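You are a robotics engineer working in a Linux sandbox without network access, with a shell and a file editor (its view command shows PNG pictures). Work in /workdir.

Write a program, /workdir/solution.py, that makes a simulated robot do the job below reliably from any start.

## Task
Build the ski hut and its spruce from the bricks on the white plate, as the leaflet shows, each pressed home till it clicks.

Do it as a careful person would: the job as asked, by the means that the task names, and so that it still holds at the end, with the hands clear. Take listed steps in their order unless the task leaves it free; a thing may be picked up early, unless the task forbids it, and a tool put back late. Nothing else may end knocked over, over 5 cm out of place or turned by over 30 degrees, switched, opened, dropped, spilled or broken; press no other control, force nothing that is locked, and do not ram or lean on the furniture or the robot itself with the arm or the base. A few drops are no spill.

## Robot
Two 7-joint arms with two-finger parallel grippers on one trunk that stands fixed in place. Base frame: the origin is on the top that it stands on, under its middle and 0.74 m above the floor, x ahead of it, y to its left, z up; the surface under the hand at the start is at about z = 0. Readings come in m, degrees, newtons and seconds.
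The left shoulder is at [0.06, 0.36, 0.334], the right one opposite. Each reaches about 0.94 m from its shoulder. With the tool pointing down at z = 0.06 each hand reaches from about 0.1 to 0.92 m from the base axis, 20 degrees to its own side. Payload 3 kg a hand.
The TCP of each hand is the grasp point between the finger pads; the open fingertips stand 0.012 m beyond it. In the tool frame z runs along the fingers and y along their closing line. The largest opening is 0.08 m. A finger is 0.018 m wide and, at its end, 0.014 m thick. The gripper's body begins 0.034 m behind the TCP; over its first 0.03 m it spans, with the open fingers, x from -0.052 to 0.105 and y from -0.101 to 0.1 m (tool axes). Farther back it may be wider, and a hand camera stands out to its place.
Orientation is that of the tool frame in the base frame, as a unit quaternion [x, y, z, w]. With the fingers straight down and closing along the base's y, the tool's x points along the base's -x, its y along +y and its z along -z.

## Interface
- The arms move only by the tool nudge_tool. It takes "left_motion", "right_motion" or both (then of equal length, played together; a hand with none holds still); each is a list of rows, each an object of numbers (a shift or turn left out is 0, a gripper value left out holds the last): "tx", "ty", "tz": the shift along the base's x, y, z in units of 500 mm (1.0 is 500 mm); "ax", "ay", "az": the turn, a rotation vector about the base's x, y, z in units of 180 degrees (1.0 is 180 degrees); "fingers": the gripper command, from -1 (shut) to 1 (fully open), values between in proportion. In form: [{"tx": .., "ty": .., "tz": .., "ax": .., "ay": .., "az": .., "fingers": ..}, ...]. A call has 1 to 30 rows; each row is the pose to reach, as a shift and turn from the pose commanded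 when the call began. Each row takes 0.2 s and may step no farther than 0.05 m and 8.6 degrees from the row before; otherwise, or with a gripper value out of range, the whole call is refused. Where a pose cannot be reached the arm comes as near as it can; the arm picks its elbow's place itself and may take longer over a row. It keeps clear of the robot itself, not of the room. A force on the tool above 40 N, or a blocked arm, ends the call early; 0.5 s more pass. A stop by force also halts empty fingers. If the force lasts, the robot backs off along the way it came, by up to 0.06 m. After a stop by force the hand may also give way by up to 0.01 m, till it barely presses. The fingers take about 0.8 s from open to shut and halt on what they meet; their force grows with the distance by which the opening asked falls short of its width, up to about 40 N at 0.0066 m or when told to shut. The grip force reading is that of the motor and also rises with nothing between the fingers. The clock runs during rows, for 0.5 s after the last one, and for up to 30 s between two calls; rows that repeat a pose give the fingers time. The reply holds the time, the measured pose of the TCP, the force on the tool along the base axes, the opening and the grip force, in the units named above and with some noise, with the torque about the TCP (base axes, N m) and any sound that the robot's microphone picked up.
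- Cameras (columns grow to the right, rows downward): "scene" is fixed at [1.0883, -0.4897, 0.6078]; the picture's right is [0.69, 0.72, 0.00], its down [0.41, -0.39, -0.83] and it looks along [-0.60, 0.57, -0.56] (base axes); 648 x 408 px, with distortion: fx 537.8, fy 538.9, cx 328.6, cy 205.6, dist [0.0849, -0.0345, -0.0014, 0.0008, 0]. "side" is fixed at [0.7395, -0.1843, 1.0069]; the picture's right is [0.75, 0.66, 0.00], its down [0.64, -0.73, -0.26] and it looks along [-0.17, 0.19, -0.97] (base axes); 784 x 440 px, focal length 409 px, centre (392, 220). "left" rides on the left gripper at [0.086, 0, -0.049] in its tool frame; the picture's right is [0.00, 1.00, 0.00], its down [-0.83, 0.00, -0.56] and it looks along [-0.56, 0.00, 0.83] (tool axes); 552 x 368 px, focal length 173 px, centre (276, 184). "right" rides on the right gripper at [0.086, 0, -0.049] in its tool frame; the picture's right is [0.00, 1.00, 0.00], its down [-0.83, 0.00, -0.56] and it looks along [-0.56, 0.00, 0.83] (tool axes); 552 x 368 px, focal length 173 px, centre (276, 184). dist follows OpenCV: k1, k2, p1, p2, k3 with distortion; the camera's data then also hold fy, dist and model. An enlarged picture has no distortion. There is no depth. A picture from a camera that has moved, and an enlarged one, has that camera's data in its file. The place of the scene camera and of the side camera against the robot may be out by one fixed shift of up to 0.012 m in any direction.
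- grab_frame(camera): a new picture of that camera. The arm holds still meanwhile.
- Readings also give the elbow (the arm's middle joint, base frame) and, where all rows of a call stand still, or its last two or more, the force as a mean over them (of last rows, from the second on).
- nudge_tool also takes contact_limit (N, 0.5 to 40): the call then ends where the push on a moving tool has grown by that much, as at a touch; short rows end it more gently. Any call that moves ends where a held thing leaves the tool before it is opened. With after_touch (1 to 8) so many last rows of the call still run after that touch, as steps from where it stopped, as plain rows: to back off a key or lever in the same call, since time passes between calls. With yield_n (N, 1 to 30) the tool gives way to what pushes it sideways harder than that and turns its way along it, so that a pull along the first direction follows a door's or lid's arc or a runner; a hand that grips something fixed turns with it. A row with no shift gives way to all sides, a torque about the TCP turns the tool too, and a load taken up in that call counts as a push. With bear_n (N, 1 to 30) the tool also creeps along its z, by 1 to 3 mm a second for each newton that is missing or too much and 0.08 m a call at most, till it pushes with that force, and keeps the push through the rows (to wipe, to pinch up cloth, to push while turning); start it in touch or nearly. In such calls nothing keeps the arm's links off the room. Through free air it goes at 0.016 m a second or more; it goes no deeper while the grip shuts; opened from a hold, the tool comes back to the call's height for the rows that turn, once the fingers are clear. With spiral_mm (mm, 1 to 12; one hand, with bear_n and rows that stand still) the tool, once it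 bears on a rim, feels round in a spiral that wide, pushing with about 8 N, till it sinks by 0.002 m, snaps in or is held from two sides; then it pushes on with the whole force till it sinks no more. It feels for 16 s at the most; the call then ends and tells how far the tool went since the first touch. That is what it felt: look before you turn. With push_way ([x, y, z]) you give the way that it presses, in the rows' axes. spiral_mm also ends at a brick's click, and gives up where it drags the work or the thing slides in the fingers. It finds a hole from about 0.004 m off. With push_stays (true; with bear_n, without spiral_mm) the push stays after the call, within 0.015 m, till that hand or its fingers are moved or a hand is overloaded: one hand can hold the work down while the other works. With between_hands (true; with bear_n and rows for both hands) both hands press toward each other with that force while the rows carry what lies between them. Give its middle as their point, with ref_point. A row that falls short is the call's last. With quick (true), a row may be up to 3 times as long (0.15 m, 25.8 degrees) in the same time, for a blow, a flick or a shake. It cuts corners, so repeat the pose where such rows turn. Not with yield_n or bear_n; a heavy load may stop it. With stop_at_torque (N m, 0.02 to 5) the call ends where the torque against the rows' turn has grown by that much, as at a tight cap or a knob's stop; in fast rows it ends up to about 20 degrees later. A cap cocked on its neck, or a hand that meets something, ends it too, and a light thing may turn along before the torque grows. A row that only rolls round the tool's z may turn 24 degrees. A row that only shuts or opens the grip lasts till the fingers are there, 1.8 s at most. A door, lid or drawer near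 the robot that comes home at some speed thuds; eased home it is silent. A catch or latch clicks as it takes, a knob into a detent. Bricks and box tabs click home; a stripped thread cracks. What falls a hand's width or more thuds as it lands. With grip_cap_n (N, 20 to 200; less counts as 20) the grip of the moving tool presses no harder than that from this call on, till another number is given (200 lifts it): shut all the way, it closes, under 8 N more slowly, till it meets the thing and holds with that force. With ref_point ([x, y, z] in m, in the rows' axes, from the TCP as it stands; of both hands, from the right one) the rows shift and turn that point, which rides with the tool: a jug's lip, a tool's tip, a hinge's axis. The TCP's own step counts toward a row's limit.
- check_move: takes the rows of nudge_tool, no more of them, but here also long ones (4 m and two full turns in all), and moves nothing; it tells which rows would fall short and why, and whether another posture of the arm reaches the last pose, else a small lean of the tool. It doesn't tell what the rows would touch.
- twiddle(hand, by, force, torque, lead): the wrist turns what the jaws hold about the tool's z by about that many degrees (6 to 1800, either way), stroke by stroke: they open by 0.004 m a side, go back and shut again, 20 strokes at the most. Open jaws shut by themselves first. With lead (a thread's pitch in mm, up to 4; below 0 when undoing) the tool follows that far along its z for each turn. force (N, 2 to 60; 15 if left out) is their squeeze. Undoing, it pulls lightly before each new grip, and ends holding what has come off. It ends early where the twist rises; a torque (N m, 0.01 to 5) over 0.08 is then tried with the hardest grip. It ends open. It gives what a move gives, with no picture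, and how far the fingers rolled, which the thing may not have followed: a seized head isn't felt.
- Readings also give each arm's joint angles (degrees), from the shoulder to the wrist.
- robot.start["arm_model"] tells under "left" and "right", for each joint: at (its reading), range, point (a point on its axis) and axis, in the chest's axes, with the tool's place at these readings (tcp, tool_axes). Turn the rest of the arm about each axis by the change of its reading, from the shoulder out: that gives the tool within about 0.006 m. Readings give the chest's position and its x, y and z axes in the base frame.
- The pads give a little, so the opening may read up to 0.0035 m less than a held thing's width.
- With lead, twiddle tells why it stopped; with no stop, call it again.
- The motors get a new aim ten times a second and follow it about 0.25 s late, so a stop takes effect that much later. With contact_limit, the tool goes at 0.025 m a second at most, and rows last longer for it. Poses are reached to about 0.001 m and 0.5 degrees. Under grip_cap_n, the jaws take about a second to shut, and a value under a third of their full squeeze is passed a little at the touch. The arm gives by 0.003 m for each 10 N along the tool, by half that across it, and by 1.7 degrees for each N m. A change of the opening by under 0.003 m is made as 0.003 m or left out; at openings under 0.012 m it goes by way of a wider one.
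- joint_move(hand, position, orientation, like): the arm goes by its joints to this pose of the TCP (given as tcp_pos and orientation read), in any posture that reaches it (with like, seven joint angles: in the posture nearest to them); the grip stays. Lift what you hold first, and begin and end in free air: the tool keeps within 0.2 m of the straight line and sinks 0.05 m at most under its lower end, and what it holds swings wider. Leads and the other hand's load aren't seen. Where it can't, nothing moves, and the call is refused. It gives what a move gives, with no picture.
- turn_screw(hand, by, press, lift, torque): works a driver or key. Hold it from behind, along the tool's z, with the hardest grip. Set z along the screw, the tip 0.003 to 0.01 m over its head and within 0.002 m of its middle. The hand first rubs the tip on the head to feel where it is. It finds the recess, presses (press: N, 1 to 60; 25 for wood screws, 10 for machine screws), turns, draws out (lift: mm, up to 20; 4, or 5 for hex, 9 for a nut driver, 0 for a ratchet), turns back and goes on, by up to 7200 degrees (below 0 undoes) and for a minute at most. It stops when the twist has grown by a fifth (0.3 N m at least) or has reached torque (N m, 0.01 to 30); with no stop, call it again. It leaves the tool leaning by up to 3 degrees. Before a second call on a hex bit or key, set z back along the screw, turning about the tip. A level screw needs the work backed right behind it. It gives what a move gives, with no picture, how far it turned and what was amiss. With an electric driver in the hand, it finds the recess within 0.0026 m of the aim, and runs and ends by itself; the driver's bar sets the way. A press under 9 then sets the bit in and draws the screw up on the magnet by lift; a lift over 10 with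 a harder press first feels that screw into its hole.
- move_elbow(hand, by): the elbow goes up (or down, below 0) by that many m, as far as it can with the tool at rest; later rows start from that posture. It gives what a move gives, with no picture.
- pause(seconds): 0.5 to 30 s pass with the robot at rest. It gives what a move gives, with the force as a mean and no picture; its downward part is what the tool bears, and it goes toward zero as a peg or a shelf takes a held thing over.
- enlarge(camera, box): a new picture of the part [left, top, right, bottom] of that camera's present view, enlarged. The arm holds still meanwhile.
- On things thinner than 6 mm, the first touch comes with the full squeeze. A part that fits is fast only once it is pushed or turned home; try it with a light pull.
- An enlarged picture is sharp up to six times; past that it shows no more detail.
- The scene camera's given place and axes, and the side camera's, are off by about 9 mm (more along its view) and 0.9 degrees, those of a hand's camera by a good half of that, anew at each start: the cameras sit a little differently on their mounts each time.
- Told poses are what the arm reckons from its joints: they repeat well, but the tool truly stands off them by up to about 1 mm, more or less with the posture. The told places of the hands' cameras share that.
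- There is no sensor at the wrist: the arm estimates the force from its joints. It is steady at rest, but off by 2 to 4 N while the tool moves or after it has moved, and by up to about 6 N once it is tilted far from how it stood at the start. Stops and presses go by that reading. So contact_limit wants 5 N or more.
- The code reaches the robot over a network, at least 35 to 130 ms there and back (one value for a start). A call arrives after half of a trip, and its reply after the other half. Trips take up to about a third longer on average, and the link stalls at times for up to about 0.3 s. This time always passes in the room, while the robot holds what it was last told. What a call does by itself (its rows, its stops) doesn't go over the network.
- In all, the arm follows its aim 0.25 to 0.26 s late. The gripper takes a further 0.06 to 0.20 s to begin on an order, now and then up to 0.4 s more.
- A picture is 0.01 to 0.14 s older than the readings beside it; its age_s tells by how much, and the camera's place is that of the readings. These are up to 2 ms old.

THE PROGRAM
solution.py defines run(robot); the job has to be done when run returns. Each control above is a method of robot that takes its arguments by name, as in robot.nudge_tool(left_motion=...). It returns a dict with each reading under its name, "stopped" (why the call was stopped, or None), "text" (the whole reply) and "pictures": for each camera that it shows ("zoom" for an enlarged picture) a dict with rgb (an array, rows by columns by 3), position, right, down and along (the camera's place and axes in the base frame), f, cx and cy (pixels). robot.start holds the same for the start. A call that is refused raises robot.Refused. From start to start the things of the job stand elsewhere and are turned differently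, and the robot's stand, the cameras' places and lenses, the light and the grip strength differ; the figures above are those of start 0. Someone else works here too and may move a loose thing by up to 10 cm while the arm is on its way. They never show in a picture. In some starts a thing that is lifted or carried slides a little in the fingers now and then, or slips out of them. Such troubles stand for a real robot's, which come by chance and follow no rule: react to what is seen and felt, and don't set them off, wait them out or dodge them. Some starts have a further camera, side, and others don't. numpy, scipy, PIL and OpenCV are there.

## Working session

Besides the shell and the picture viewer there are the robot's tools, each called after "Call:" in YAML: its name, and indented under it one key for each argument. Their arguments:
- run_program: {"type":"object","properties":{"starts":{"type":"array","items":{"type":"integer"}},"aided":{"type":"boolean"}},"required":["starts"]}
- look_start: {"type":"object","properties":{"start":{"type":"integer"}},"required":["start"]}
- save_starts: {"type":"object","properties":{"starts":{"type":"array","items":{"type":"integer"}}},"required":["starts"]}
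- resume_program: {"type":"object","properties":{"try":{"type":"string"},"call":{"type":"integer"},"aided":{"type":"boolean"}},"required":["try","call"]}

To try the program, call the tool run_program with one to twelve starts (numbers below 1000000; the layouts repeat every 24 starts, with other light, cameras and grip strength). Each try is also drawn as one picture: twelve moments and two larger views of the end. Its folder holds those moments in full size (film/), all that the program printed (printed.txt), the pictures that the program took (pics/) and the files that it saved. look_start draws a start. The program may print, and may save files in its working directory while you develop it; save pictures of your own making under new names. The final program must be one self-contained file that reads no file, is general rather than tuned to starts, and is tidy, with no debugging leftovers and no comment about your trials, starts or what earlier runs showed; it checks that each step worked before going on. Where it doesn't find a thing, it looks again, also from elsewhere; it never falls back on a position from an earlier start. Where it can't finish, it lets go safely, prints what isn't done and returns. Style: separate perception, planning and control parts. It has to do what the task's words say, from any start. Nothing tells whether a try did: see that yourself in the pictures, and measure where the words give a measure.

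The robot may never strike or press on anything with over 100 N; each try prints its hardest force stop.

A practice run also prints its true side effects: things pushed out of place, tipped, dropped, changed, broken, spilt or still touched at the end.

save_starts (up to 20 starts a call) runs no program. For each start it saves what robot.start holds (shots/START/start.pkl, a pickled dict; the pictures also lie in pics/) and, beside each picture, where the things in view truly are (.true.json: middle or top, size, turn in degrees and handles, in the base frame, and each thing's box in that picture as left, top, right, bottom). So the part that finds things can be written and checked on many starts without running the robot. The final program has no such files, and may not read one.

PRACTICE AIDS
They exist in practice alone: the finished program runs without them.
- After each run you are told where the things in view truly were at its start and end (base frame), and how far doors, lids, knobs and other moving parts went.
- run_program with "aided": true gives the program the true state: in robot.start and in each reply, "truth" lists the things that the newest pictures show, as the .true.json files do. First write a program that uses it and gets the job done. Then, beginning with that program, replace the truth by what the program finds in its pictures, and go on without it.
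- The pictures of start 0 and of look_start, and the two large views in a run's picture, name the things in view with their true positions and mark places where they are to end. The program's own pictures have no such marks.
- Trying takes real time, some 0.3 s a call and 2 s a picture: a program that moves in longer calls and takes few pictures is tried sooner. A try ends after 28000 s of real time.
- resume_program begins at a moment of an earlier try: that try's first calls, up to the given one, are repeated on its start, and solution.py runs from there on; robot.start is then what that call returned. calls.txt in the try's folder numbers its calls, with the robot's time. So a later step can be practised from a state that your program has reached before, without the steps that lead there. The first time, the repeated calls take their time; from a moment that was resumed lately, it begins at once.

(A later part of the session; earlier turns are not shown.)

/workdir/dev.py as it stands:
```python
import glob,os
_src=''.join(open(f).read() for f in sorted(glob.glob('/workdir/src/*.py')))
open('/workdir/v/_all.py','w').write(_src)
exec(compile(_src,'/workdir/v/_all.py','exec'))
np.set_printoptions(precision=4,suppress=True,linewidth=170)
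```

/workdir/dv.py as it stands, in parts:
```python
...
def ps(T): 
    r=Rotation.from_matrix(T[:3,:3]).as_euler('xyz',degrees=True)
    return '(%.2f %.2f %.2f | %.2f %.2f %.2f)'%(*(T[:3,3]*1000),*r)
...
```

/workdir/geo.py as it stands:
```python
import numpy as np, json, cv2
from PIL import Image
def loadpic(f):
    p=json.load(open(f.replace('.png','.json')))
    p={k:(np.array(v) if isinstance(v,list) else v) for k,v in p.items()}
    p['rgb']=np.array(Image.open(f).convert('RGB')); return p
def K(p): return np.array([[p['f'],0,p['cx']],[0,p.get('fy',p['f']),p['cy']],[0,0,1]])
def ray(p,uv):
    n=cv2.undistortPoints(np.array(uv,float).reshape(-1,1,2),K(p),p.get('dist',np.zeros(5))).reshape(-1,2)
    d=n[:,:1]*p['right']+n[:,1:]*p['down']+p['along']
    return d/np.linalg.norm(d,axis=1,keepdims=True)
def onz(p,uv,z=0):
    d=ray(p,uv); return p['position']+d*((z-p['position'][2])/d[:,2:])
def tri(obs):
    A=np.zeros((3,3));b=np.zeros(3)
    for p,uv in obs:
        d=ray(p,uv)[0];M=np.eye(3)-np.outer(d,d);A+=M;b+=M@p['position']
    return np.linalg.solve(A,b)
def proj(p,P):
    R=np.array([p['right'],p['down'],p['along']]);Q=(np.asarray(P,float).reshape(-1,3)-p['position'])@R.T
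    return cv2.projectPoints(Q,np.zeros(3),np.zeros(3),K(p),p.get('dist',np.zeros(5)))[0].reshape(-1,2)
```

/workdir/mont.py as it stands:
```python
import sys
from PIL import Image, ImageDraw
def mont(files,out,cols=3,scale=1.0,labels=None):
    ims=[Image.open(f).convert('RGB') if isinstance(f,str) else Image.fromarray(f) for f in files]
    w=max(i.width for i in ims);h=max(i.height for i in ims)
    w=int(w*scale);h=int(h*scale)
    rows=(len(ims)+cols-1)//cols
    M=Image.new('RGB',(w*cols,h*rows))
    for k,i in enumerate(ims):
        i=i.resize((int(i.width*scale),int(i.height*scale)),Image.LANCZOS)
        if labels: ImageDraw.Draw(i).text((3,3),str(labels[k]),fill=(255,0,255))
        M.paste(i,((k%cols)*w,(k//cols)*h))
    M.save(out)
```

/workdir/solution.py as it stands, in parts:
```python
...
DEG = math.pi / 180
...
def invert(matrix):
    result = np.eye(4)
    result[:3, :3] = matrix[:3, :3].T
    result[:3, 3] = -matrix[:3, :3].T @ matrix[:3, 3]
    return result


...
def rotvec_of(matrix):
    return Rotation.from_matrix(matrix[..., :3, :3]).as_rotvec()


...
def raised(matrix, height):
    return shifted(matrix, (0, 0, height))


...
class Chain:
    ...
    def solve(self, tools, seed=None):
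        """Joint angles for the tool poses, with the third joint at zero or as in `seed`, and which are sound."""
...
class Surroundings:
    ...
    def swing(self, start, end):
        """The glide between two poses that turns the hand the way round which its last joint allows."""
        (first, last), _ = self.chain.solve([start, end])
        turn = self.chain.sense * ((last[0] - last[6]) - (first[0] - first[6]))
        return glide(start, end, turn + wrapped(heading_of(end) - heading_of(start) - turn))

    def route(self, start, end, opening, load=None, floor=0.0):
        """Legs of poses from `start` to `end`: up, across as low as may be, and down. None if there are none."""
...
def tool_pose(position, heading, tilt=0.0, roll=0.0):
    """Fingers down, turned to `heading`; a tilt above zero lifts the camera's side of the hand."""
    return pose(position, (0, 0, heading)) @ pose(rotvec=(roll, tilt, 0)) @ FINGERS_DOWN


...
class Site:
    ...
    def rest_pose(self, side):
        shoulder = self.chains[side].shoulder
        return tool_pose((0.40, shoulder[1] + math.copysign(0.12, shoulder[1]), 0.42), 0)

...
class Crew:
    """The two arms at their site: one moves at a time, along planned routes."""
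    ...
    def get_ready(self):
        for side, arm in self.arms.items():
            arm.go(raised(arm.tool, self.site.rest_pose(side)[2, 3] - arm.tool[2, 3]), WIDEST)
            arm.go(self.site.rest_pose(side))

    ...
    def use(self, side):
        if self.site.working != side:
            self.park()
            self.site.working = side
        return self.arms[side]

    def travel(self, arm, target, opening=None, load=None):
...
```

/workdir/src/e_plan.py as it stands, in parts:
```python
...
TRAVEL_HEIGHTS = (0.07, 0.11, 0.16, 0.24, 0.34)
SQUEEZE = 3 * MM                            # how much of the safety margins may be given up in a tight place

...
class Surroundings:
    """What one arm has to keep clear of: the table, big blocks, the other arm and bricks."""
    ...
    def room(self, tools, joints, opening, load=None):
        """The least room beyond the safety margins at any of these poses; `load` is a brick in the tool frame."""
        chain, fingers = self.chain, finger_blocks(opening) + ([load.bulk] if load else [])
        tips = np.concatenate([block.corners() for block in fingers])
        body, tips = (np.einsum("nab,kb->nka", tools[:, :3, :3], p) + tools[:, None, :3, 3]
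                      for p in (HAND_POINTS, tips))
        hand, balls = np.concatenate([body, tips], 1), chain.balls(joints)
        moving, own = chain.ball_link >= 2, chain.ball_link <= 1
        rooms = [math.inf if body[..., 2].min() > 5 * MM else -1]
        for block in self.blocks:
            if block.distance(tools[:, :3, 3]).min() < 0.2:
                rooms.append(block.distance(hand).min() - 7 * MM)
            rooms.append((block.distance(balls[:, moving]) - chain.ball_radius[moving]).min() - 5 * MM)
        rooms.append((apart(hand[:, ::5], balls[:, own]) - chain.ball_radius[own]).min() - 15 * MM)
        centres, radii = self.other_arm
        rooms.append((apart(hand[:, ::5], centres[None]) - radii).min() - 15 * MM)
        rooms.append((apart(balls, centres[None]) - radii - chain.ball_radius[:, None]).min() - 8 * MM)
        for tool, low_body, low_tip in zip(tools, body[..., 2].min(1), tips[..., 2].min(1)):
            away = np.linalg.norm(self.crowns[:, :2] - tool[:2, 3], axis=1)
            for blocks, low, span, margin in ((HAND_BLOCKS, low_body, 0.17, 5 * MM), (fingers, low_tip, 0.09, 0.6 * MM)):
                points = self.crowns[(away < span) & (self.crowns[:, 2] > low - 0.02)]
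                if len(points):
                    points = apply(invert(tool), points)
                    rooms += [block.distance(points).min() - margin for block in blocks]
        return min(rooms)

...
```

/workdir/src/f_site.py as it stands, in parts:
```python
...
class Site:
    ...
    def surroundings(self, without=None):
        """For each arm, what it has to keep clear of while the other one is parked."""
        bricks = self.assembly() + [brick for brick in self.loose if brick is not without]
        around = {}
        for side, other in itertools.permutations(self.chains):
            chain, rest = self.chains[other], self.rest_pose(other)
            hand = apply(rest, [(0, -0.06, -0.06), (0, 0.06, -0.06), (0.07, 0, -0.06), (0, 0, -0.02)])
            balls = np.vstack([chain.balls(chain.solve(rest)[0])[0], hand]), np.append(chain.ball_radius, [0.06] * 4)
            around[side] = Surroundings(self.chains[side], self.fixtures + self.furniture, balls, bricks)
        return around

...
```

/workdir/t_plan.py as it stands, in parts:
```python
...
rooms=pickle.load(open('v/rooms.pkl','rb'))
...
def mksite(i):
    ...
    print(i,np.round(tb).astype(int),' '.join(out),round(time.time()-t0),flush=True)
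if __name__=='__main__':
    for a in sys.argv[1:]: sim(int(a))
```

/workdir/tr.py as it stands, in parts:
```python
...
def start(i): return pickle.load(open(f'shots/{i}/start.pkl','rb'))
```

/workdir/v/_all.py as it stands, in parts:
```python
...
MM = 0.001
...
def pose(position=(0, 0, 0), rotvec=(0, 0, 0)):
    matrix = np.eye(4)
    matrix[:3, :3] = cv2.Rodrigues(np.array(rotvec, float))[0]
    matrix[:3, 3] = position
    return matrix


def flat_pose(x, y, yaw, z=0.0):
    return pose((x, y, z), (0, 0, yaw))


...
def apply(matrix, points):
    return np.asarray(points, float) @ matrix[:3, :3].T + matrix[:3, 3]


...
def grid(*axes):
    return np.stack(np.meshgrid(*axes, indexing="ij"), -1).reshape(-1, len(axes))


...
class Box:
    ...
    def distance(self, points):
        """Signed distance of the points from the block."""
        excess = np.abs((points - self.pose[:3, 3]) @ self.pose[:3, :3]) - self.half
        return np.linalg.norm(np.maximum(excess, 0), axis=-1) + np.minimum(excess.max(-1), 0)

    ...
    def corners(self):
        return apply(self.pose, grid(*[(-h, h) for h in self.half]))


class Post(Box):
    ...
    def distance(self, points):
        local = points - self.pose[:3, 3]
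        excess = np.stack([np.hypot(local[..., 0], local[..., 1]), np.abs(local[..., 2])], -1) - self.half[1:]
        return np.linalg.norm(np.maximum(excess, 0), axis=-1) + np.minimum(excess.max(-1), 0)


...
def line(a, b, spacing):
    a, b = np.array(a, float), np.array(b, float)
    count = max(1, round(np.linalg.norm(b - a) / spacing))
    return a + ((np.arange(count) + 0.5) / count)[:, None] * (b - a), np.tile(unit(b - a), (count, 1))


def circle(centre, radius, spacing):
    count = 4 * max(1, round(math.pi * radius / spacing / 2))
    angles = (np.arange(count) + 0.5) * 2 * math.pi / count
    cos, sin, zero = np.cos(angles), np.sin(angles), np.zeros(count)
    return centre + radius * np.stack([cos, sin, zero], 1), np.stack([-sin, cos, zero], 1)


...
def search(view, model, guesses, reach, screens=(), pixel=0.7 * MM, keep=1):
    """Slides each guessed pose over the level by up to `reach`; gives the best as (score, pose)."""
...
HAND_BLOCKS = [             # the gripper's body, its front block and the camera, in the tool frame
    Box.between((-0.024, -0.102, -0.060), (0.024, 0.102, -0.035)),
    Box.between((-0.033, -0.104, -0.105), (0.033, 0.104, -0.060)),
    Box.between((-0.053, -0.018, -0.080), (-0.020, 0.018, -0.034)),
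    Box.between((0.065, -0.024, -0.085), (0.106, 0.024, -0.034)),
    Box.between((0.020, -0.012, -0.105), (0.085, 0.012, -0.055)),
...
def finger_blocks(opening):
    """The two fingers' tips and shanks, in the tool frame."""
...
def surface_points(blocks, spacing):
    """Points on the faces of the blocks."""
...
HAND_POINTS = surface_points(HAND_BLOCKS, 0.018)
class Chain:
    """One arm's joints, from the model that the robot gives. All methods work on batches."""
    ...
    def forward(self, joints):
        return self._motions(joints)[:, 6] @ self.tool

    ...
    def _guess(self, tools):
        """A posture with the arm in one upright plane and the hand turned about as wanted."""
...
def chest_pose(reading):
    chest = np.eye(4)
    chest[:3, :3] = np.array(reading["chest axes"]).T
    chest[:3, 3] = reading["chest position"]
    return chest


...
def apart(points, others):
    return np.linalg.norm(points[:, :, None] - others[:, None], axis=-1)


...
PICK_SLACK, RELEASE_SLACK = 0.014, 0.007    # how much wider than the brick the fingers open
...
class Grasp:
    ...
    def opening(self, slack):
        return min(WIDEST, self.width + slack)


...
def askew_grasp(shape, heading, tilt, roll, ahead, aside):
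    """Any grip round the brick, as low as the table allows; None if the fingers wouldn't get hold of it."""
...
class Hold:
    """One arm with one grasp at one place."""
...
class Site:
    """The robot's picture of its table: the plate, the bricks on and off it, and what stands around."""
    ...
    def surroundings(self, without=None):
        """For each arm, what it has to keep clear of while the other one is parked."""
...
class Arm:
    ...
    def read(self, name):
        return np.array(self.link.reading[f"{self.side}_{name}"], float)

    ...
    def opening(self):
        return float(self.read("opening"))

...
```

```bash
cd /workdir && head -8 runs/018_start3/printed.txt | cut -c1-1200; python - <<'E'
from dv import *
s=tr.start(3)
chains={k:Chain(s['arm_model'][k],chest_pose(s)) for k in ('left','right')}
site=Site(chains);site.plate=flat_pose(0.61,0.04,0)
around=site.surroundings()['right'];ch=around.chain
for q in ([51.3,29.1,20.4,121.5,-61.9,14.6,-113.7],[68.4,26.9,3.2,123.9,-45.4,8.5,-124.5]):
    q=np.radians(q);T=ch.forward(q)[0];print(ps(T))
    balls=ch.balls(q)[0];hand=apply(T,HAND_POINTS)
    for i,b in enumerate(site.fixtures): print(i,'hand %.0f'%(b.distance(hand).min()*1e3),'balls %.0f'%((b.distance(balls)-ch.ball_radius)[ch.ball_link>=2].min()*1e3),end=' | ')
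    c,r=around.other_arm;print('other',((apart(balls[None],c[None])[0]-r-ch.ball_radius[:,None]).min()*1e3),(apart(hand[None],c[None])[0]-r).min()*1e3)
    # hand vs own forearm
    d=apart(hand[None],balls[None])[0]-ch.ball_radius
    print([ (l,round(d[:,ch.ball_link==l].min()*1e3)) for l in range(7)])
E
```

```text
34 [33, 1]
(['stopped', 'text', 'right hand would fall short', 'pictures'], "right hand would fall short: row 13, 14, 15, 16, 17 (row 13: the arm would meet the robot's body; short by 0.01 m and 70.0 degrees; no clear posture reaches the last pose from here; it does with the tool turned by [6.0, 12.0, 6.0] degrees about the base axes)")
right hand would fall short: row 1, 2 (row 1: the arm would meet the robot's body; short by 0.1 m and 15.0 degrees; no clear posture reaches the last pose from here; it does with the tool turned by [6.0, 12.0, 6.0] degrees about the base axes)
the right arm fell short by 9 mm time_s: 17.9
left_tcp_pos: [0.4012, 0.4798, 0.4194]
left_orientation: [0.0, 1.0, 0.0, 0.0]
left_wrist_force: [-0.3, 0.7, -1.0]
left_moment: [-0.03, -0.07, -0.11]
(214.80 239.19 114.63 | -179.91 -23.68 59.33)
0 hand 228 balls 183 | 1 hand 230 balls 186 | 2 hand 226 balls 123 | 3 hand 122 balls 180 | 4 hand 63 balls 113 | 5 hand 105 balls 173 | 6 hand 58 balls 131 | 7 hand 34 balls 95 | 8 hand 466 balls 360 | 9 hand 467 balls 325 | 10 hand 481 balls 368 | 11 hand 471 balls 346 | 12 hand 468 balls 292 | other 43.3695806995386 20.63419181154908
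[(0, 467), (1, 464), (2, 421), (3, 238), (4, 75), (5, 13), (6, -28)]
(215.19 238.66 114.36 | -179.94 -23.64 59.29)
0 hand 228 balls 169 | 1 hand 230 balls 170 | 2 hand 226 balls 86 | 3 hand 122 balls 180 | 4 hand 64 balls 113 | 5 hand 105 balls 173 | 6 hand 58 balls 131 | 7 hand 34 balls 96 | 8 hand 466 balls 357 | 9 hand 466 balls 326 | 10 hand 481 balls 367 | 11 hand 470 balls 345 | 12 hand 467 balls 296 | other 43.84610944380129 21.260283929194607
[(0, 475), (1, 467), (2, 428), (3, 243), (4, 80), (5, 13), (6, -28)]
```

```bash
cd /workdir && cat > exp_a.py <<'E'
def run(robot):
    crew=Crew(robot);crew.get_ready();CUR['link']=crew.link
    site=crew.site;site.plate=flat_pose(0.61,0.04,0);rng=np.random.default_rng(1);out=[]
    for side,sg in (('right',1),('left',-1)):
        arm=crew.use(side);around=site.surroundings()[side];ch=arm.chain
        crew.travel(arm,tool_pose((0.35,0,0.25),sg*60*DEG))
        for name,c,n in (('other',(0.06,0.36*sg),130),('own',(0.06,-0.36*sg),70),('mast',(-0.02,0),100)):
            k=0
            for _ in range(20000):
                a=rng.uniform(-2,2);r=rng.uniform(0.07,0.27)
                T=tool_pose((c[0]+r*math.cos(a),c[1]+r*math.sin(a),rng.choice([0.02,0.02,0.08,0.14])),rng.uniform(-math.pi,math.pi),rng.choice([0,rng.uniform(-22,45)])*DEG)
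                q,ok=ch.solve(T)
                if not ok[0]: continue
                room=around.room(T[None],q,0.046)
                if not -0.006<room<0.03: continue
                start=arm.tool;up=raised(T,0.25-T[2,3]);path=around.swing(start,up)
                P=path[::-4][::-1]+[T]
                rows=[dict(zip(("tx","ty","tz","ax","ay","az"),np.append((p[:3,3]-start[:3,3])/0.5,rotvec_of(p@invert(start))/math.pi).tolist()),fingers=0.15) for p in P]
                try: t=robot.check_move(**{side+'_motion':rows})['text']
                except robot.Refused as e: t='REFUSED '+str(e)
                out.append((side,name,T,q[0],room,len(P),t));k+=1
                if k>=n: break
    pickle.dump(out,open('chk.pkl','wb'));print(len(out),time.time()-T0)
E
cat src/*.py dev_log.py exp_a.py > solution.py; python - <<'E'
import sys;sys.path.insert(0,'/workdir')
from dv import *
s=tr.start(3)
chains={k:Chain(s['arm_model'][k],chest_pose(s)) for k in ('left','right')}
site=Site(chains);site.plate=flat_pose(0.61,0.04,0)
for side,sg in (('right',1),('left',-1)):
    print(site.surroundings()[side].route(site.rest_pose(side),tool_pose((0.35,0,0.25),sg*60*DEG),0.08,None,0.05) is not None)
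E
```

```text
True
True
```

Call:
run_program:
  starts: [3]

```text
start 3: the program ran to its end; ended at 105 s after 596 calls; force stops 0; side effects: none; picture: runs/019_start3/film.png
truly, at the start (base frame, m): white base plate middle [0.604, 0.043, 0.005], turned 96.0 degrees; brown two-by-four brick middle [0.497, 0.058, 0.012], turned -124.0 degrees; brown two-by-two brick middle [0.83, 0.044, 0.012], turned -40.0 degrees; yellow two-by-two brick middle [0.254, 0.068, 0.012], turned 58.0 degrees; brown two-by-four brick middle [0.257, -0.185, 0.012], turned -78.0 degrees; brown two-by-four brick middle [0.833, 0.179, 0.012], turned -82.0 degrees; red two-by-two sloped brick middle [0.155, -0.021, 0.012], turned -180.0 degrees; red two-by-two sloped brick middle [0.409, 0.14, 0.012], turned 81.0 degrees; red two-by-two sloped brick middle [0.515, -0.121, 0.012], turned -11.0 degrees; red two-by-two sloped brick middle [0.428, -0.095, 0.012], turned 27.0 degrees; grey two-by-two brick middle [0.57, -0.149, 0.012], turned 11.0 degrees; white two-by-two building plate middle [0.854, -0.02, 0.005], turned -98.0 degrees; brown round brick middle [0.777, -0.113, 0.012], turned 180.0 degrees; green two-by-four brick middle [0.225, 0.274, 0.012], turned 62.0 degrees; green two-by-two sloped brick middle [0.231, -0.075, 0.012], turned -52.0 degrees; green two-by-two sloped brick middle [0.158, 0.131, 0.012], turned -148.0 degrees
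truly, at the end (base frame, m): white base plate middle [0.604, 0.043, 0.005], turned 96.0 degrees; brown two-by-four brick middle [0.497, 0.058, 0.012], turned -124.0 degrees; brown two-by-two brick middle [0.83, 0.044, 0.012], turned -40.0 degrees; yellow two-by-two brick middle [0.254, 0.068, 0.012], turned 58.0 degrees; brown two-by-four brick middle [0.257, -0.185, 0.012], turned -78.0 degrees; brown two-by-four brick middle [0.833, 0.179, 0.012], turned -82.0 degrees; red two-by-two sloped brick middle [0.155, -0.021, 0.012], turned -180.0 degrees; red two-by-two sloped brick middle [0.409, 0.14, 0.012], turned 81.0 degrees; red two-by-two sloped brick middle [0.515, -0.121, 0.012], turned -11.0 degrees; red two-by-two sloped brick middle [0.428, -0.095, 0.012], turned 27.0 degrees; grey two-by-two brick middle [0.57, -0.149, 0.012], turned 11.0 degrees; white two-by-two building plate middle [0.854, -0.02, 0.005], turned -98.0 degrees; brown round brick middle [0.777, -0.113, 0.012], turned 180.0 degrees; green two-by-four brick middle [0.225, 0.274, 0.012], turned 62.0 degrees; green two-by-two sloped brick middle [0.231, -0.075, 0.012], turned -52.0 degrees; green two-by-two sloped brick middle [0.158, 0.131, 0.012], turned -148.0 degrees
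589 275.8523154258728
```

```bash
cd /workdir && cp runs/019_start3/chk.pkl v/chk.pkl && cat > t_chk.py <<'E'
from dv import *
import re,collections
out=pickle.load(open('v/chk.pkl','rb'))
s=tr.start(3)
chains={k:Chain(s['arm_model'][k],chest_pose(s)) for k in ('left','right')}
site=Site(chains);site.plate=flat_pose(0.61,0.04,0);AR=site.surroundings()
def verdict(n,t):
    if 'fall short' not in t: return 'ok'
    rows=re.search(r'short: row ([\d, ]+) \(',t)
    rows=[int(x) for x in rows.group(1).split(',')] if rows else None
    if rows and n not in rows: return 'mid'
    return 'none' if 'no clear posture' in t else 'other'
if __name__=='__main__':
    print(collections.Counter((o[0],o[1],verdict(o[5],o[6])) for o in out))
    print(collections.Counter(re.sub(r'[-\d.]+(, [-\d.]+)*','#',o[6])[:230] for o in out).most_common(12))
    for name in ('other','own','mast'):
        print(name)
        for v in ('ok','mid','other','none'):
            print('  ',v,np.histogram([o[4]*1e3 for o in out if o[1]==name and verdict(o[5],o[6])==v],np.arange(-6,31,4))[0])
E
python t_chk.py
```

```text
Counter({('right', 'other', 'ok'): 74, ('left', 'other', 'ok'): 70, ('right', 'mast', 'ok'): 68, ('left', 'mast', 'ok'): 67, ('right', 'other', 'other'): 31, ('left', 'own', 'ok'): 30, ('left', 'other', 'none'): 29, ('left', 'other', 'other'): 28, ('right', 'own', 'other'): 27, ('right', 'own', 'ok'): 26, ('right', 'other', 'none'): 23, ('right', 'mast', 'other'): 23, ('left', 'own', 'other'): 22, ('left', 'mast', 'other'): 17, ('left', 'own', 'none'): 13, ('left', 'mast', 'none'): 13, ('right', 'own', 'none'): 11, ('right', 'mast', 'none'): 7, ('left', 'other', 'mid'): 3, ('left', 'mast', 'mid'): 3, ('right', 'other', 'mid'): 2, ('right', 'mast', 'mid'): 2})
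[('every row is in reach', 335), ("right hand would fall short: row # (row #: the arm would meet the robot's body; short by # m and # degrees; another posture of the arm reaches the last pose)", 36), ('right hand would fall short: row # (row #: the arm would meet the other arm; short by # m and # degrees; another posture of the arm reaches the last pose)', 35), ("left hand would fall short: row # (row #: the arm would meet the robot's body; short by # m and # degrees; another posture of the arm reaches the last pose)", 34), ('left hand would fall short: row # (row #: the arm would meet the other arm; short by # m and # degrees; another posture of the arm reaches the last pose)', 29), ('left hand would fall short: row # (row #: the arm would meet the other arm; short by # m and # degrees; no clear posture reaches the last pose from here; it does with the tool turned by [#] degrees about the base axes)', 29), ("left hand would fall short: row # (row #: the arm would meet the robot's body; short by # m and # degrees; no clear posture reaches the last pose from here; it does with the tool turned by [#] degrees about the base axes)", 23), ('right hand would fall short: row # (row #: the arm would meet the other arm; short by # m and # degrees; no clear posture reaches the last pose from here; it does with the tool turned by [#] degrees about the base axes)', 21), ("right hand would fall short: row # (row #: the arm would meet the robot's body; short by # m and # degrees; no clear posture reaches the last pose from here; it does with the tool turned by [#] degrees about the base axes)", 17), ('right hand would fall short: row # (row #: joint # at its end (# is at the shoulder); short by # m and # degrees; another posture of the arm reaches the last pose)', 13), ('left hand would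 fall short: row # (row #: joint # at its end (# is at the shoulder); short by # m and # degrees; another posture of the arm reaches the last pose)', 9), ('right hand would fall short: row # (row #: joint # at its end (# is at the shoulder); short by # m and # degrees; no clear posture reaches the last pose from here; it does with the tool turned by [#] degrees about the base axes)', 3)]
other
   ok [10 16 12 14 15 16 18 19 24]
   mid [1 4 0 0 0 0 0 0 0]
   other [ 5 12  7  7  6  4  8  5  5]
   none [ 6 10  9 10  8  7  1  1  0]
own
   ok [ 3  8 10  6  3  5  2  8 11]
   mid [0 0 0 0 0 0 0 0 0]
   other [ 4  3  3  4  4  5  7  9 10]
   none [7 1 3 4 2 3 2 1 1]
mast
   ok [16 12 18 18 13  9 19 15 15]
   mid [0 1 2 0 1 0 1 0 0]
   other [8 5 2 2 2 8 8 2 3]
   none [4 5 5 1 4 1 0 0 0]
```

```bash
cd /workdir && cat > t_chk2.py <<'E'
from t_chk import *
import matplotlib;matplotlib.use('Agg');import matplotlib.pyplot as plt
fig,ax=plt.subplots(2,3,figsize=(15,9))
for j,name in enumerate(('other','own','mast')):
  for side,nm,T,q,room,n,t in out:
    if nm!=name: continue
    v=verdict(n,t);ar=AR[side];ch=ar.chain
    sg=1 if side=='right' else -1
    c={'other':(0.06,0.36*sg),'own':(0.06,-0.36*sg),'mast':(-0.02,0)}[name]
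    hand=apply(T,HAND_POINTS);balls=ch.balls(q)[0];m=ch.ball_link>=5
    dh=np.hypot(*(hand[:,:2]-c).T);k=dh.argmin()
    db=np.hypot(*(balls[m,:2]-c).T)-ch.ball_radius[m]
    col={'ok':'g','mid':'c','other':'orange','none':'r'}[v];mk='x' if 'other arm' in t else 'o'
    ax[0,j].plot(dh.min(),db.min(),mk,c=col,ms=4)
    # base axis in tool frame at hand height
    p=apply(invert(T),(*c,apply(T,(0,0,-0.07))[2]))
    ax[1,j].plot(p[0],p[1],mk,c=col,ms=4)
  ax[0,j].set_title(name+' hand dist vs wrist dist');ax[1,j].set_aspect(1);ax[0,j].grid();ax[1,j].grid()
  ax[1,j].plot(HAND_POINTS[:,0],HAND_POINTS[:,1],'k.',ms=1)
plt.tight_layout();plt.savefig('v/a.png',dpi=85)
E
python t_chk2.py
```

```text
Traceback (most recent call last):
  File "/workdir/t_chk2.py", line 2, in <module>
    import matplotlib;matplotlib.use('Agg');import matplotlib.pyplot as plt
    ^^^^^^^^^^^^^^^^^
ModuleNotFoundError: No module named 'matplotlib'
```

View /workdir/v/a.png

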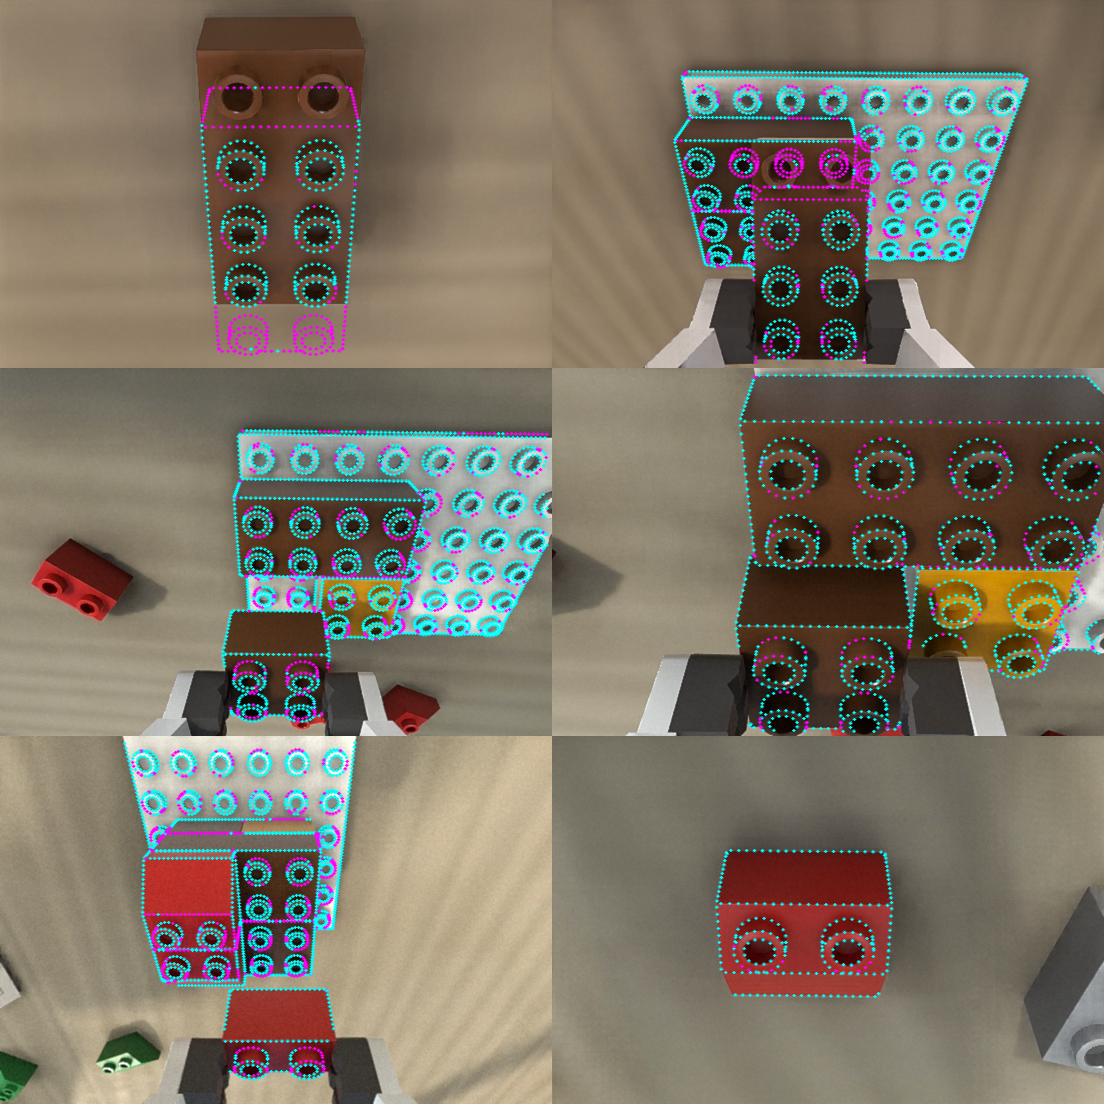

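```bash
cd /workdir && cat > t_chk2.py <<'E'
from t_chk import *
class Plot:
    def __init__(s,x0,x1,y0,y1,title,n=380,step=0.02):
        s.r=(x0,x1,y0,y1);s.n=n;s.im=np.full((n,n,3),255,np.uint8)
        for x in np.arange(math.ceil(x0/step)*step,x1,step): cv2.line(s.im,s.p(x,y0),s.p(x,y1),(225,)*3);cv2.putText(s.im,'%d'%round(x*1e3),s.p(x,y0),0,.3,0)
        for y in np.arange(math.ceil(y0/step)*step,y1,step): cv2.line(s.im,s.p(x0,y),s.p(x1,y),(225,)*3);cv2.putText(s.im,'%d'%round(y*1e3),s.p(x0,y),0,.3,0)
        cv2.putText(s.im,title,(40,15),0,.5,0)
    def p(s,x,y): return int((x-s.r[0])/(s.r[1]-s.r[0])*(s.n-1)),int((s.r[3]-y)/(s.r[3]-s.r[2])*(s.n-1))
    def dot(s,x,y,c,cross=False,r=3):
        cv2.drawMarker(s.im,s.p(x,y),c,cv2.MARKER_TILTED_CROSS,7) if cross else cv2.circle(s.im,s.p(x,y),r,c,-1)
rows=[[],[]]
for j,name in enumerate(('other','own','mast')):
  A=Plot(0.02,0.2,0.02,0.24,name+' hand vs wrist');B=Plot(-.25,.25,-.25,.25,'axis in tool',step=.05)
  for p in HAND_POINTS: B.dot(p[0],p[1],(0,0,0),r=0)
  for side,nm,T,q,room,n,t in out:
    if nm!=name: continue
    v=verdict(n,t);ar=AR[side];ch=ar.chain
    sg=1 if side=='right' else -1
    c={'other':(0.06,0.36*sg),'own':(0.06,-0.36*sg),'mast':(-0.02,0)}[name]
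    hand=apply(T,HAND_POINTS);balls=ch.balls(q)[0];m=ch.ball_link>=5
    dh=np.hypot(*(hand[:,:2]-c).T);k=dh.argmin()
    db=np.hypot(*(balls[m,:2]-c).T)-ch.ball_radius[m]
    col={'ok':(0,170,0),'mid':(200,200,0),'other':(0,170,255),'none':(0,0,255)}[v];mk='other arm' in t
    A.dot(dh.min(),db.min(),col,mk)
    p=apply(invert(T),(*c,apply(T,(0,0,-0.07))[2]));B.dot(p[0],p[1]*sg,col,mk)
  rows[0].append(A.im);rows[1].append(B.im)
cv2.imwrite('v/a.png',np.vstack([np.hstack(r) for r in rows]))
E
python t_chk2.py
```

```text
(no output)
```

View /workdir/v/a.png

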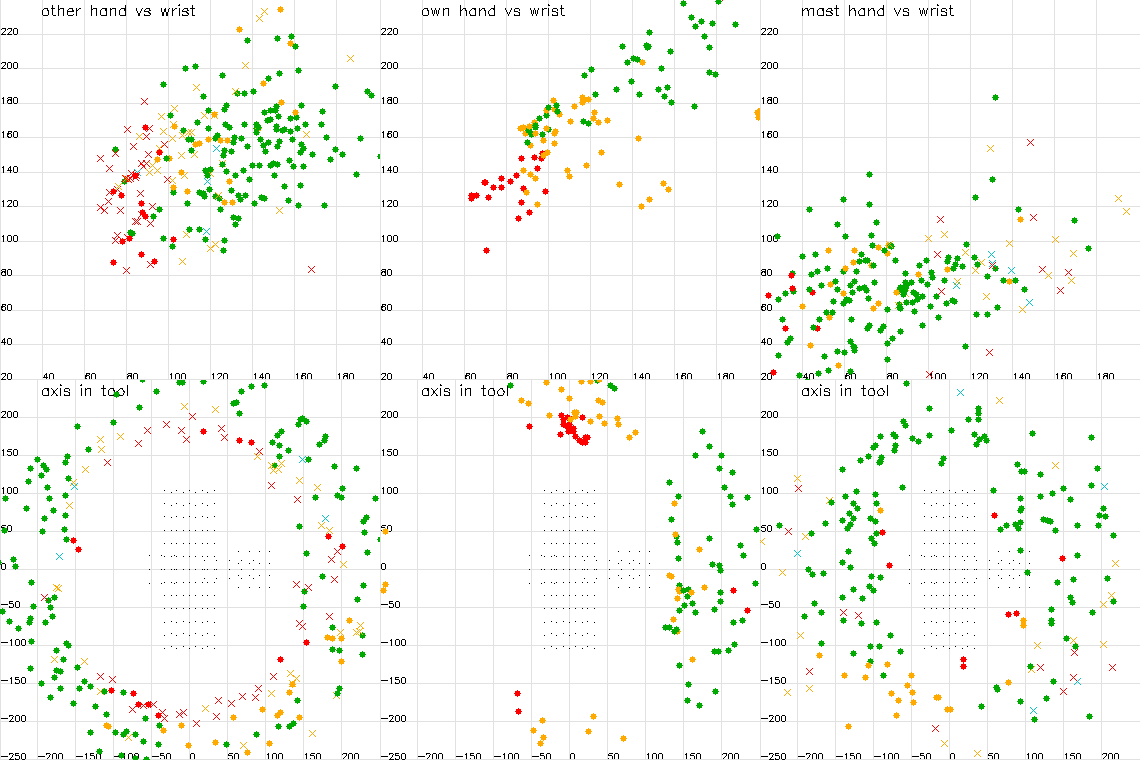

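```bash
cd /workdir
cat > t_chk3.py <<'E'
from t_chk import *
for name in ('other','own','mast'):
    print(name)
    R={}
    for side,nm,T,q,room,n,t in out:
        if nm==name: R.setdefault(verdict(n,t),[]).append(AR[side].room(T[None],q[None],0.046)*1e3)
    for v in ('ok','other','none'): print('  ',v,np.histogram(np.clip(R[v],-39,29),np.arange(-40,31,5))[0])
print(np.arange(-40,31,5))
E
python - <<'E'
import re
p='/workdir/src/e_plan.py';s=open(p).read()
s=s.replace('''        rooms.append((apart(hand[:, ::5], balls[:, own]) - chain.ball_radius[own]).min() - 15 * MM)
        centres, radii = self.other_arm
        rooms.append((apart(hand[:, ::5], centres[None]) - radii).min() - 15 * MM)
        rooms.append((apart(balls, centres[None]) - radii - chain.ball_radius[:, None]).min() - 8 * MM)
''','''        centres, radii, axes = self.other_arm
        rooms.append((apart(hand[:, ::5], balls[:, own]) - chain.ball_radius[own]).min() - 20 * MM)
        rooms.append((apart(hand[:, ::5], centres[None]) - radii).min() - 22 * MM)
        rooms.append((apart(balls, centres[None]) - radii - chain.ball_radius[:, None]).min() - 12 * MM)
        rooms.append(apart(body[..., :2], axes[None]).min() - KEEP_OFF)
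''')
s=s.replace('''SQUEEZE = 3 * MM ''','''KEEP_OFF = 0.098                            # the robot brings no hand nearer than this to the axis of an arm's foot
SQUEEZE = 3 * MM ''')
open(p,'w').write(s)
p='/workdir/src/f_site.py';s=open(p).read()
s=s.replace('''            around[side] = Surroundings(self.chains[side], self.fixtures + self.furniture, balls, bricks)''','''            axes = np.array([c.shoulder[:2] for c in self.chains.values()])
            around[side] = Surroundings(self.chains[side], self.fixtures + self.furniture, (*balls, axes), bricks)''')
open(p,'w').write(s)
E
python t_chk3.py; nproc; for i in $(seq 0 23); do echo $i; done | OMP_NUM_THREADS=1 xargs -P 8 -n 1 python t_plan.py | sort -n
```

```text
other
   ok [ 0  0  0  1  2  1 15 17 12 22 24 17 26  7]
   other [ 0  0  0  1  1  1  3 17 13  7  6  2  7  1]
   none [ 0  2  4  9  8 13 11  2  2  0  1  0  0  0]
own
   ok [ 0  0  0  0  0  0  5 11 14  8  3  7  0  8]
   other [ 0  0  0  0  0  1  8 10  9  4  3  6  4  4]
   none [0 3 4 3 1 4 2 4 1 2 0 0 0 0]
mast
   ok [ 0  0  0  0  0  0  2 20 21 22 17 17 19 17]
   other [0 0 0 0 0 0 5 7 5 3 4 8 6 2]
   none [0 0 0 1 2 2 2 8 3 2 0 0 0 0]
[-40 -35 -30 -25 -20 -15 -10  -5   0   5  10  15  20  25  30]
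2
0 [24 24] 2L 3L 3Ls 4Lw 4R12w 5R 5R rL24 6Ls rL35 6Ls 7L 7R 8R12 9Rw 10L 10R12 11L 53
1 [24 24] 2R 3R 3Ls 4L12 rL31k(12) 4Lw 5L 5R 6Rs 6Ls 7L 7L 8L12 9R12w 10R 10R12 11L 51
2 [24 24] 2R 3R 3Rs 4L rR25k(6) 4Rw 5L 5L 6Ls rL12 6Ls 7L 7R 8R12 9R12w 10R 10R35 11R 73
3 [24 24] 2R 3R rL12 3Ls 4L 4L12w 5L 5L 6Ls 6Ls 7L 7L35 8R12 rR23k(6) 9Lw 10L 10R 11R 60
4 [24 24] 2R 3R rL12 3Ls 4L 4Rw 5R 5L 6Ls rL37k(16) 6Rs 7R 7R22 8L22 9Lw 10L35 rR12k(12) 10R 11L 93
5 [24 24] 2R 3R 3Ls 4L 4L12w 5L 5L rL24 6Rs rR8k(11) 6Rs 7R 7R24 8R12 9L24w 10R rR8k(10) 10R 11R 93
6 [24 25] 2R 3R 3Rs 4Rw rL12 4Lw 5R 5L rL24 6Rs rL5k(12) 6Ls 7L 7L 8L12 9L24w 10L rL18k(106) 10L 11L 90
7 [24 24] 2R 3R 3Rs 4R 4Lw 5L 5L 6Ls rR35 6Rs 7R 7R22 8R12 9Rw 10R 10R 11L 48
8 [24 24] 2R 3R 3Rs 4R 4L35w 5L 5L 6Rs 6Rs 7R 7L12 8R12 9Rw 10R 10R24 11R 46
9 [24 24] 2R 3R 3Rs 4R12w 4R22w 5R 5R 6Ls rR26k(16) 6Rs 7R 7R 8R12 9R12w 10R 10R12 11R 76
10 [24 24] 2R 3L rL12k(12) 3Rs 4R 4R12w 5R 5R rL20k(12) 6Ls rR12k(12) 6Rs 7R 7L 8L12 9Rw 10R 10L 11L 106
11 [322  28] 2R 3Rs 3Rs 4R rL24 4Rw 5R 5R 6Rs 6Rs 7R 7L 8R12 9L35w 10L 10L 11L 49
12 [24 24] 2R 3R 3Rs 4R 4Rw 5R 5R 6Rs rR18k(-1) 6Rs 7R 7R 8L12 9Lw 10L rL6k(12) 10L 11R 81
13 [24 24] 2R 3R rR12 3Rs 4R 4Rw 5R 5L 6Ls rL24 6Ls 7L 7L 8L12 9Lw 10L 10R 11L 46
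14 [27 25] 2R 3L rL12 3Ls 4L 4Rw 5R 5R 6Ls 6Ls 7L 7L12 8L24 9Lw 10R 10R22 11R 49
15 [24 24] 2R 3R 3Ls 4L 4Rw 5R 5R 6Ls rL24 6Ls 7L 7R22 8R12 9L12w 10L [10:NONE [18] [(179, 314, 25)]] 11L 66
16 [24 27] 2R 3R 3Rs 4R rL3k(12) 4L12w 5L 5L rR12 6Rs rR12 6Rs 7R12 7L35 8L12 9R24w 10R 10R 11R 60
17 [24 24] 2R 3R 3Rs 4R 4R12w 5R 5L 6Ls rR25k(11) 6Ls 7L 7R 8R12 9Rw 10R rR21k(12) 10R 11L 87
18 [24 24] 2R 3R 3Rs 4R 4R35w 5L 5L rL35 6Ls rL12k(12) 6Ls 7R 7R 8R12 9Lw 10L 10R 11R 64
19 [24 24] 2R 3R12 rR35 3Rs 4R12 4Rw 5R 5R 6Ls rR17k(8) 6Rs 7L22 rL14k(20) 7L12 8L12 9Rw 10R 10L12 11L 60
20 [25 25] 2L24w 3R rL12 3Ls 4R35 [4:NONE [16] [(55, -236, -26)]] 5R12 5L35 rR24 6Rs rL34k(13) 6Ls 7L 7L24 8L12 9L24w 10R 10R24 11R 62
21 [28 26] 2L 3L12 rL35 3Ls 4L 4Lw 5L 5L 6Ls rR22 6Ls 7L 7L22 8R12 9Lw 10R12 rR22 10L12 11L 27
22 [25 28] 2R 3R rR35 3Rs 4Rw rR12 4Rw 5R 5R 6Rs 6Ls 7L 7R 8L24 9L12w 10L 10R 11L 43
23 [24 24] 2R 3R 3Ls 4L 4Lw 5L 5L 6Rs rR35 6Rs 7R rR34k(202) 7R 8R12 9L12w 10L rL6k(14) 10L 11L 49
```

```bash
cd /workdir && cat > t_chk4.py <<'E'
from t_chk import *
BP=[surface_points([b],0.006) for b in HAND_BLOCKS]+[surface_points(finger_blocks(0.046),0.006)]
rows=[]
for side,nm,T,q,room,n,t in out:
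    if nm=='mast': continue
    sg=1 if side=='right' else -1
    c=(0.06,0.36*sg*(1 if nm=='other' else -1));v=verdict(n,t)
    d=[];z=[]
    for P in BP:
        h=apply(T,P);r=np.hypot(*(h[:,:2]-c).T);d.append(r.min());z.append(h[r.argmin(),2])
    k=int(np.argmin(d))
    if min(d)<0.112 and v in('ok','none','other'): rows.append((k if k>1 else 1,round(d[k]*1e3),round(z[k]*1e3),v,'arm' if 'other arm' in t else '',np.round(np.array(d)*1e3).astype(int).tolist()))
for k in (1,2,3,4,5):
    print('block',k)
    for v in ('ok','other','none'): print('  ',v,' '.join(f'{r[1]}@{r[2]}{r[4][:1]}' for r in sorted(rows) if r[0]==k and r[3]==v))
E
python t_chk4.py
```

```text
block 1
   ok 82@116 83@208 93@112 96@102 98@245 99@125 102@86 107@245 110@185 110@245 111@181 111@185
   other 80@206a 86@182a 88@179 89@62 90@139 91@93 91@182a 92@179 93@87a 94@88 94@115 95@83a 95@88 95@125 96@85a 97@172 98@62a 98@79 100@163 102@125 102@182a 102@206a 103@62 103@72 103@86 103@87 103@100 106@123a 106@245a 107@97a 108@185a 109@92a 109@96 109@154 110@88 111@125a
   none 63@166 63@168 66@145 68@125a 70@87 70@103 70@125a 70@158 71@186 72@121a 72@125a 72@148a 74@87 74@124 74@140 75@87a 76@125a 76@125a 78@77 78@125 78@156 78@184 79@59a 80@125a 81@123a 81@125a 82@80 82@81a 82@155 84@85a 84@85a 85@90a 85@118 85@125a 86@62 87@64 87@88 87@106 87@107a 87@125a 87@125a 88@73 88@125 89@62 89@108 90@62a 91@87 91@88a 91@122a 91@123a 91@125a 92@130a 93@151 95@72 97@118 97@147 98@93a 99@91 100@186a
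block 2
   ok 109@64
   other 
   none 93@60 103@54
block 3
   ok 75@228 79@213 90@117 91@116 91@118 92@116 94@115 94@117 96@117 97@114 98@176 99@116 100@111 100@119 101@146 102@63 104@116 104@117 108@237
   other 76@225a 87@119 88@118 91@117 93@117 93@117 97@197a 99@112 99@119 100@163 102@225a 103@100a 103@119 105@116 106@93 110@109 110@225a
   none 68@95a 75@112a 77@105a 81@102a 82@105a 83@71a 84@88 87@99 88@105a 88@230a 90@165a 96@105
block 4
   ok 
   other 
   none 
block 5
   ok 
   other 
   none 
```

```bash
cd /workdir && cat > t_hard.py <<'E'
from t_plan import *
from scipy.optimize import differential_evolution
def terms(ar,tools,joints,opening):
    chain=ar.chain;fingers=finger_blocks(opening)
    tips=np.concatenate([b.corners() for b in fingers])
    body,tips=(np.einsum("nab,kb->nka",tools[:,:3,:3],p)+tools[:,None,:3,3] for p in (HAND_POINTS,tips))
    hand,balls=np.concatenate([body,tips],1),chain.balls(joints);moving,own=chain.ball_link>=2,chain.ball_link<=1
    r={}
    for i,b in enumerate(ar.blocks):
        r[f'h{i}']=b.distance(hand).min()-7*MM;r[f'b{i}']=(b.distance(balls[:,moving])-chain.ball_radius[moving]).min()-5*MM
    c,rad,axes=ar.other_arm
    r['own']=(apart(hand[:,::5],balls[:,own])-chain.ball_radius[own]).min()-20*MM
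    r['oth']=(apart(hand[:,::5],c[None])-rad).min()-22*MM
    r['bb']=(apart(balls,c[None])-rad-chain.ball_radius[:,None]).min()-12*MM
    r['keep']=apart(body[...,:2],axes[None]).min()-KEEP_OFF
    return r
def go(i,xy,A,q3s):
    site=mksite(i);brick=min(site.loose,key=lambda b:np.linalg.norm(b.pose[:2,3]-xy));site.loose=[brick]
    AR=site.surroundings(without=brick)
    for side,ar in AR.items():
        def f(x,show=False):
            g=askew_grasp(brick.shape,*x[:5])
            if g is None: return 1
            h=Hold(side,g,brick.pose);tools=np.array([h.tool,(h.tool+h.entry)/2,h.entry])
            seed=ar.chain._guess(tools[:1])[0];seed[2]=x[5]
            q,ok=ar.chain.solve(tools,seed)
            if not ok.all(): return 0.5
            r=terms(ar,tools,q,g.opening(PICK_SLACK))
            if show: print(i,side,np.round([x[0]/DEG,x[1]/DEG,x[2]/DEG,x[3]*1e3,x[4]*1e3,x[5]/DEG]),[(k,round(v*1e3)) for k,v in sorted(r.items(),key=lambda e:e[1])[:4]],np.round(q[0]/DEG))
            return -min(r.values())
        res=differential_evolution(f,[(-3.14,3.14),(-25*DEG,50*DEG),(-7*DEG,7*DEG),(-A,A),(-.018,.018),(-q3s-1e-4,q3s+1e-4)],popsize=25,maxiter=35,seed=0,polish=False,tol=0)
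        print(round(-res.fun*1e3),end=' ');f(res.x,True)
if __name__=='__main__':
    i=int(sys.argv[1]);xy={15:(0.179,0.314),20:(0.055,-0.236)}[i]
    for A,q in ((0.008,0),(0.016,0),(0.016,1.2)): print('A',A,'q3',q);go(i,xy,A,q)
E
(OMP_NUM_THREADS=1 python t_hard.py 15 > v/h15.txt &  OMP_NUM_THREADS=1 python t_hard.py 20 > v/h20.txt; wait); cat v/h15.txt v/h20.txt; python -c "
from t_plan import *
for i in (15,20):
    s=mksite(i);print([(k,np.round(b.pose[:3,3],3).tolist(),np.round(b.half,3).tolist()) for k,b in enumerate(s.fixtures+s.furniture) if k>12]);print([(str(b),np.round(b.pose[:2,3],3).tolist()) for b in s.loose if b.pose[0,3]<0.3])"
```

```text
A 0.008 q3 0
-4 15 left [-99.  48.  -7.  -6.  -1.   0.] [('h13', -4), ('keep', -4), ('h5', 15), ('h6', 21)] [ 42.  16.   0. 169. -25.  45.  -6.]
-10 15 right [-93.  48.  -7.  -6.  -4.  -0.] [('h13', -10), ('keep', -10), ('h5', 16), ('h6', 22)] [ 77.  45.  -0. 104. 105.  32.  49.]
A 0.016 q3 0
-2 15 left [-100.   47.   -6.  -16.   -2.   -0.] [('keep', -2), ('h13', -2), ('h5', 19), ('h6', 25)] [ 44.  15.  -0. 168. -25.  44.  -5.]
-6 15 right [-92.  49.  -4. -16.  -6.   0.] [('h13', -6), ('keep', -6), ('h5', 24), ('h7', 26)] [ 77.  44.   0. 106. 108.  32.  44.]
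A 0.016 q3 1.2
3 15 left [-105.   48.   -6.  -15.    3.   27.] [('h13', 3), ('keep', 3), ('h5', 21), ('h6', 27)] [ 13.  18.  27. 167. -42.  50.   5.]
5 15 right [123. -19.  -7.  16.  11.  44.] [('keep', 5), ('h13', 5), ('h14', 15), ('h6', 30)] [ 34.  60.  44. 104. -46.  24. -48.]
A 0.008 q3 0
-8 20 left [163.  37.   7.  -8. -11.  -0.] [('h9', -8), ('keep', -8), ('h8', -8), ('b2', -7)] [  90.   36.   -0.  120. -107.   22.  -30.]
-3 20 right [117.  50.  -0.  -8.  -0.  -0.] [('keep', -3), ('b2', 1), ('h9', 12), ('h8', 18)] [ 92.  17.  -0. 165.   0.  48.   0.]
A 0.016 q3 0
2 20 left [ 60.  48.  -7. -16.   0.   0.] [('keep', 2), ('h10', 11), ('h9', 17), ('h8', 17)] [ 83.  37.   0. 120. 102.  39.  23.]
5 20 right [116.  50.  -0. -16.   0.  -0.] [('keep', 5), ('b2', 6), ('h9', 21), ('h8', 27)] [ 91.  17.  -0. 164.   1.  49.   0.]
A 0.016 q3 1.2
9 20 left [-61. -23.  -6.  15.  -0.  27.] [('keep', 9), ('h8', 24), ('h9', 25), ('h11', 34)] [ 53.  44.  27. 118. -96.   6.  77.]
-500 [(13, [0.523, 0.316, 0.127], [0.215, 0.012, 0.156]), (14, [0.523, 0.386, 0.07], [0.21, 0.05, 0.07]), (15, [1.01, 0.34, 0.058], [0.113, 0.077, 0.058])]
[('brown 2x4', [0.225, 0.089]), ('green 2x4', [0.281, -0.174]), ('green slope', [0.179, 0.314]), ('green slope', [0.234, -0.05])]
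[(13, [0.558, 0.022, 0.127], [0.215, 0.012, 0.156]), (14, [0.628, 0.022, 0.07], [0.21, 0.05, 0.07]), (15, [0.615, -0.565, 0.065], [0.095, 0.035, 0.065])]
[('brown 2x4', [0.055, -0.236]), ('brown 2x2', [0.173, -0.209]), ('brown 2x4', [0.049, 0.123]), ('brown 2x4', [0.083, -0.063]), ('red slope', [0.248, 0.279]), ('red slope', [0.268, 0.481]), ('red slope', [0.258, 0.146]), ('red slope', [0.253, -0.343]), ('grey 2x2', [0.204, -0.089]), ('green slope', [0.269, 0.359]), ('green slope', [0.265, 0.223])]
```

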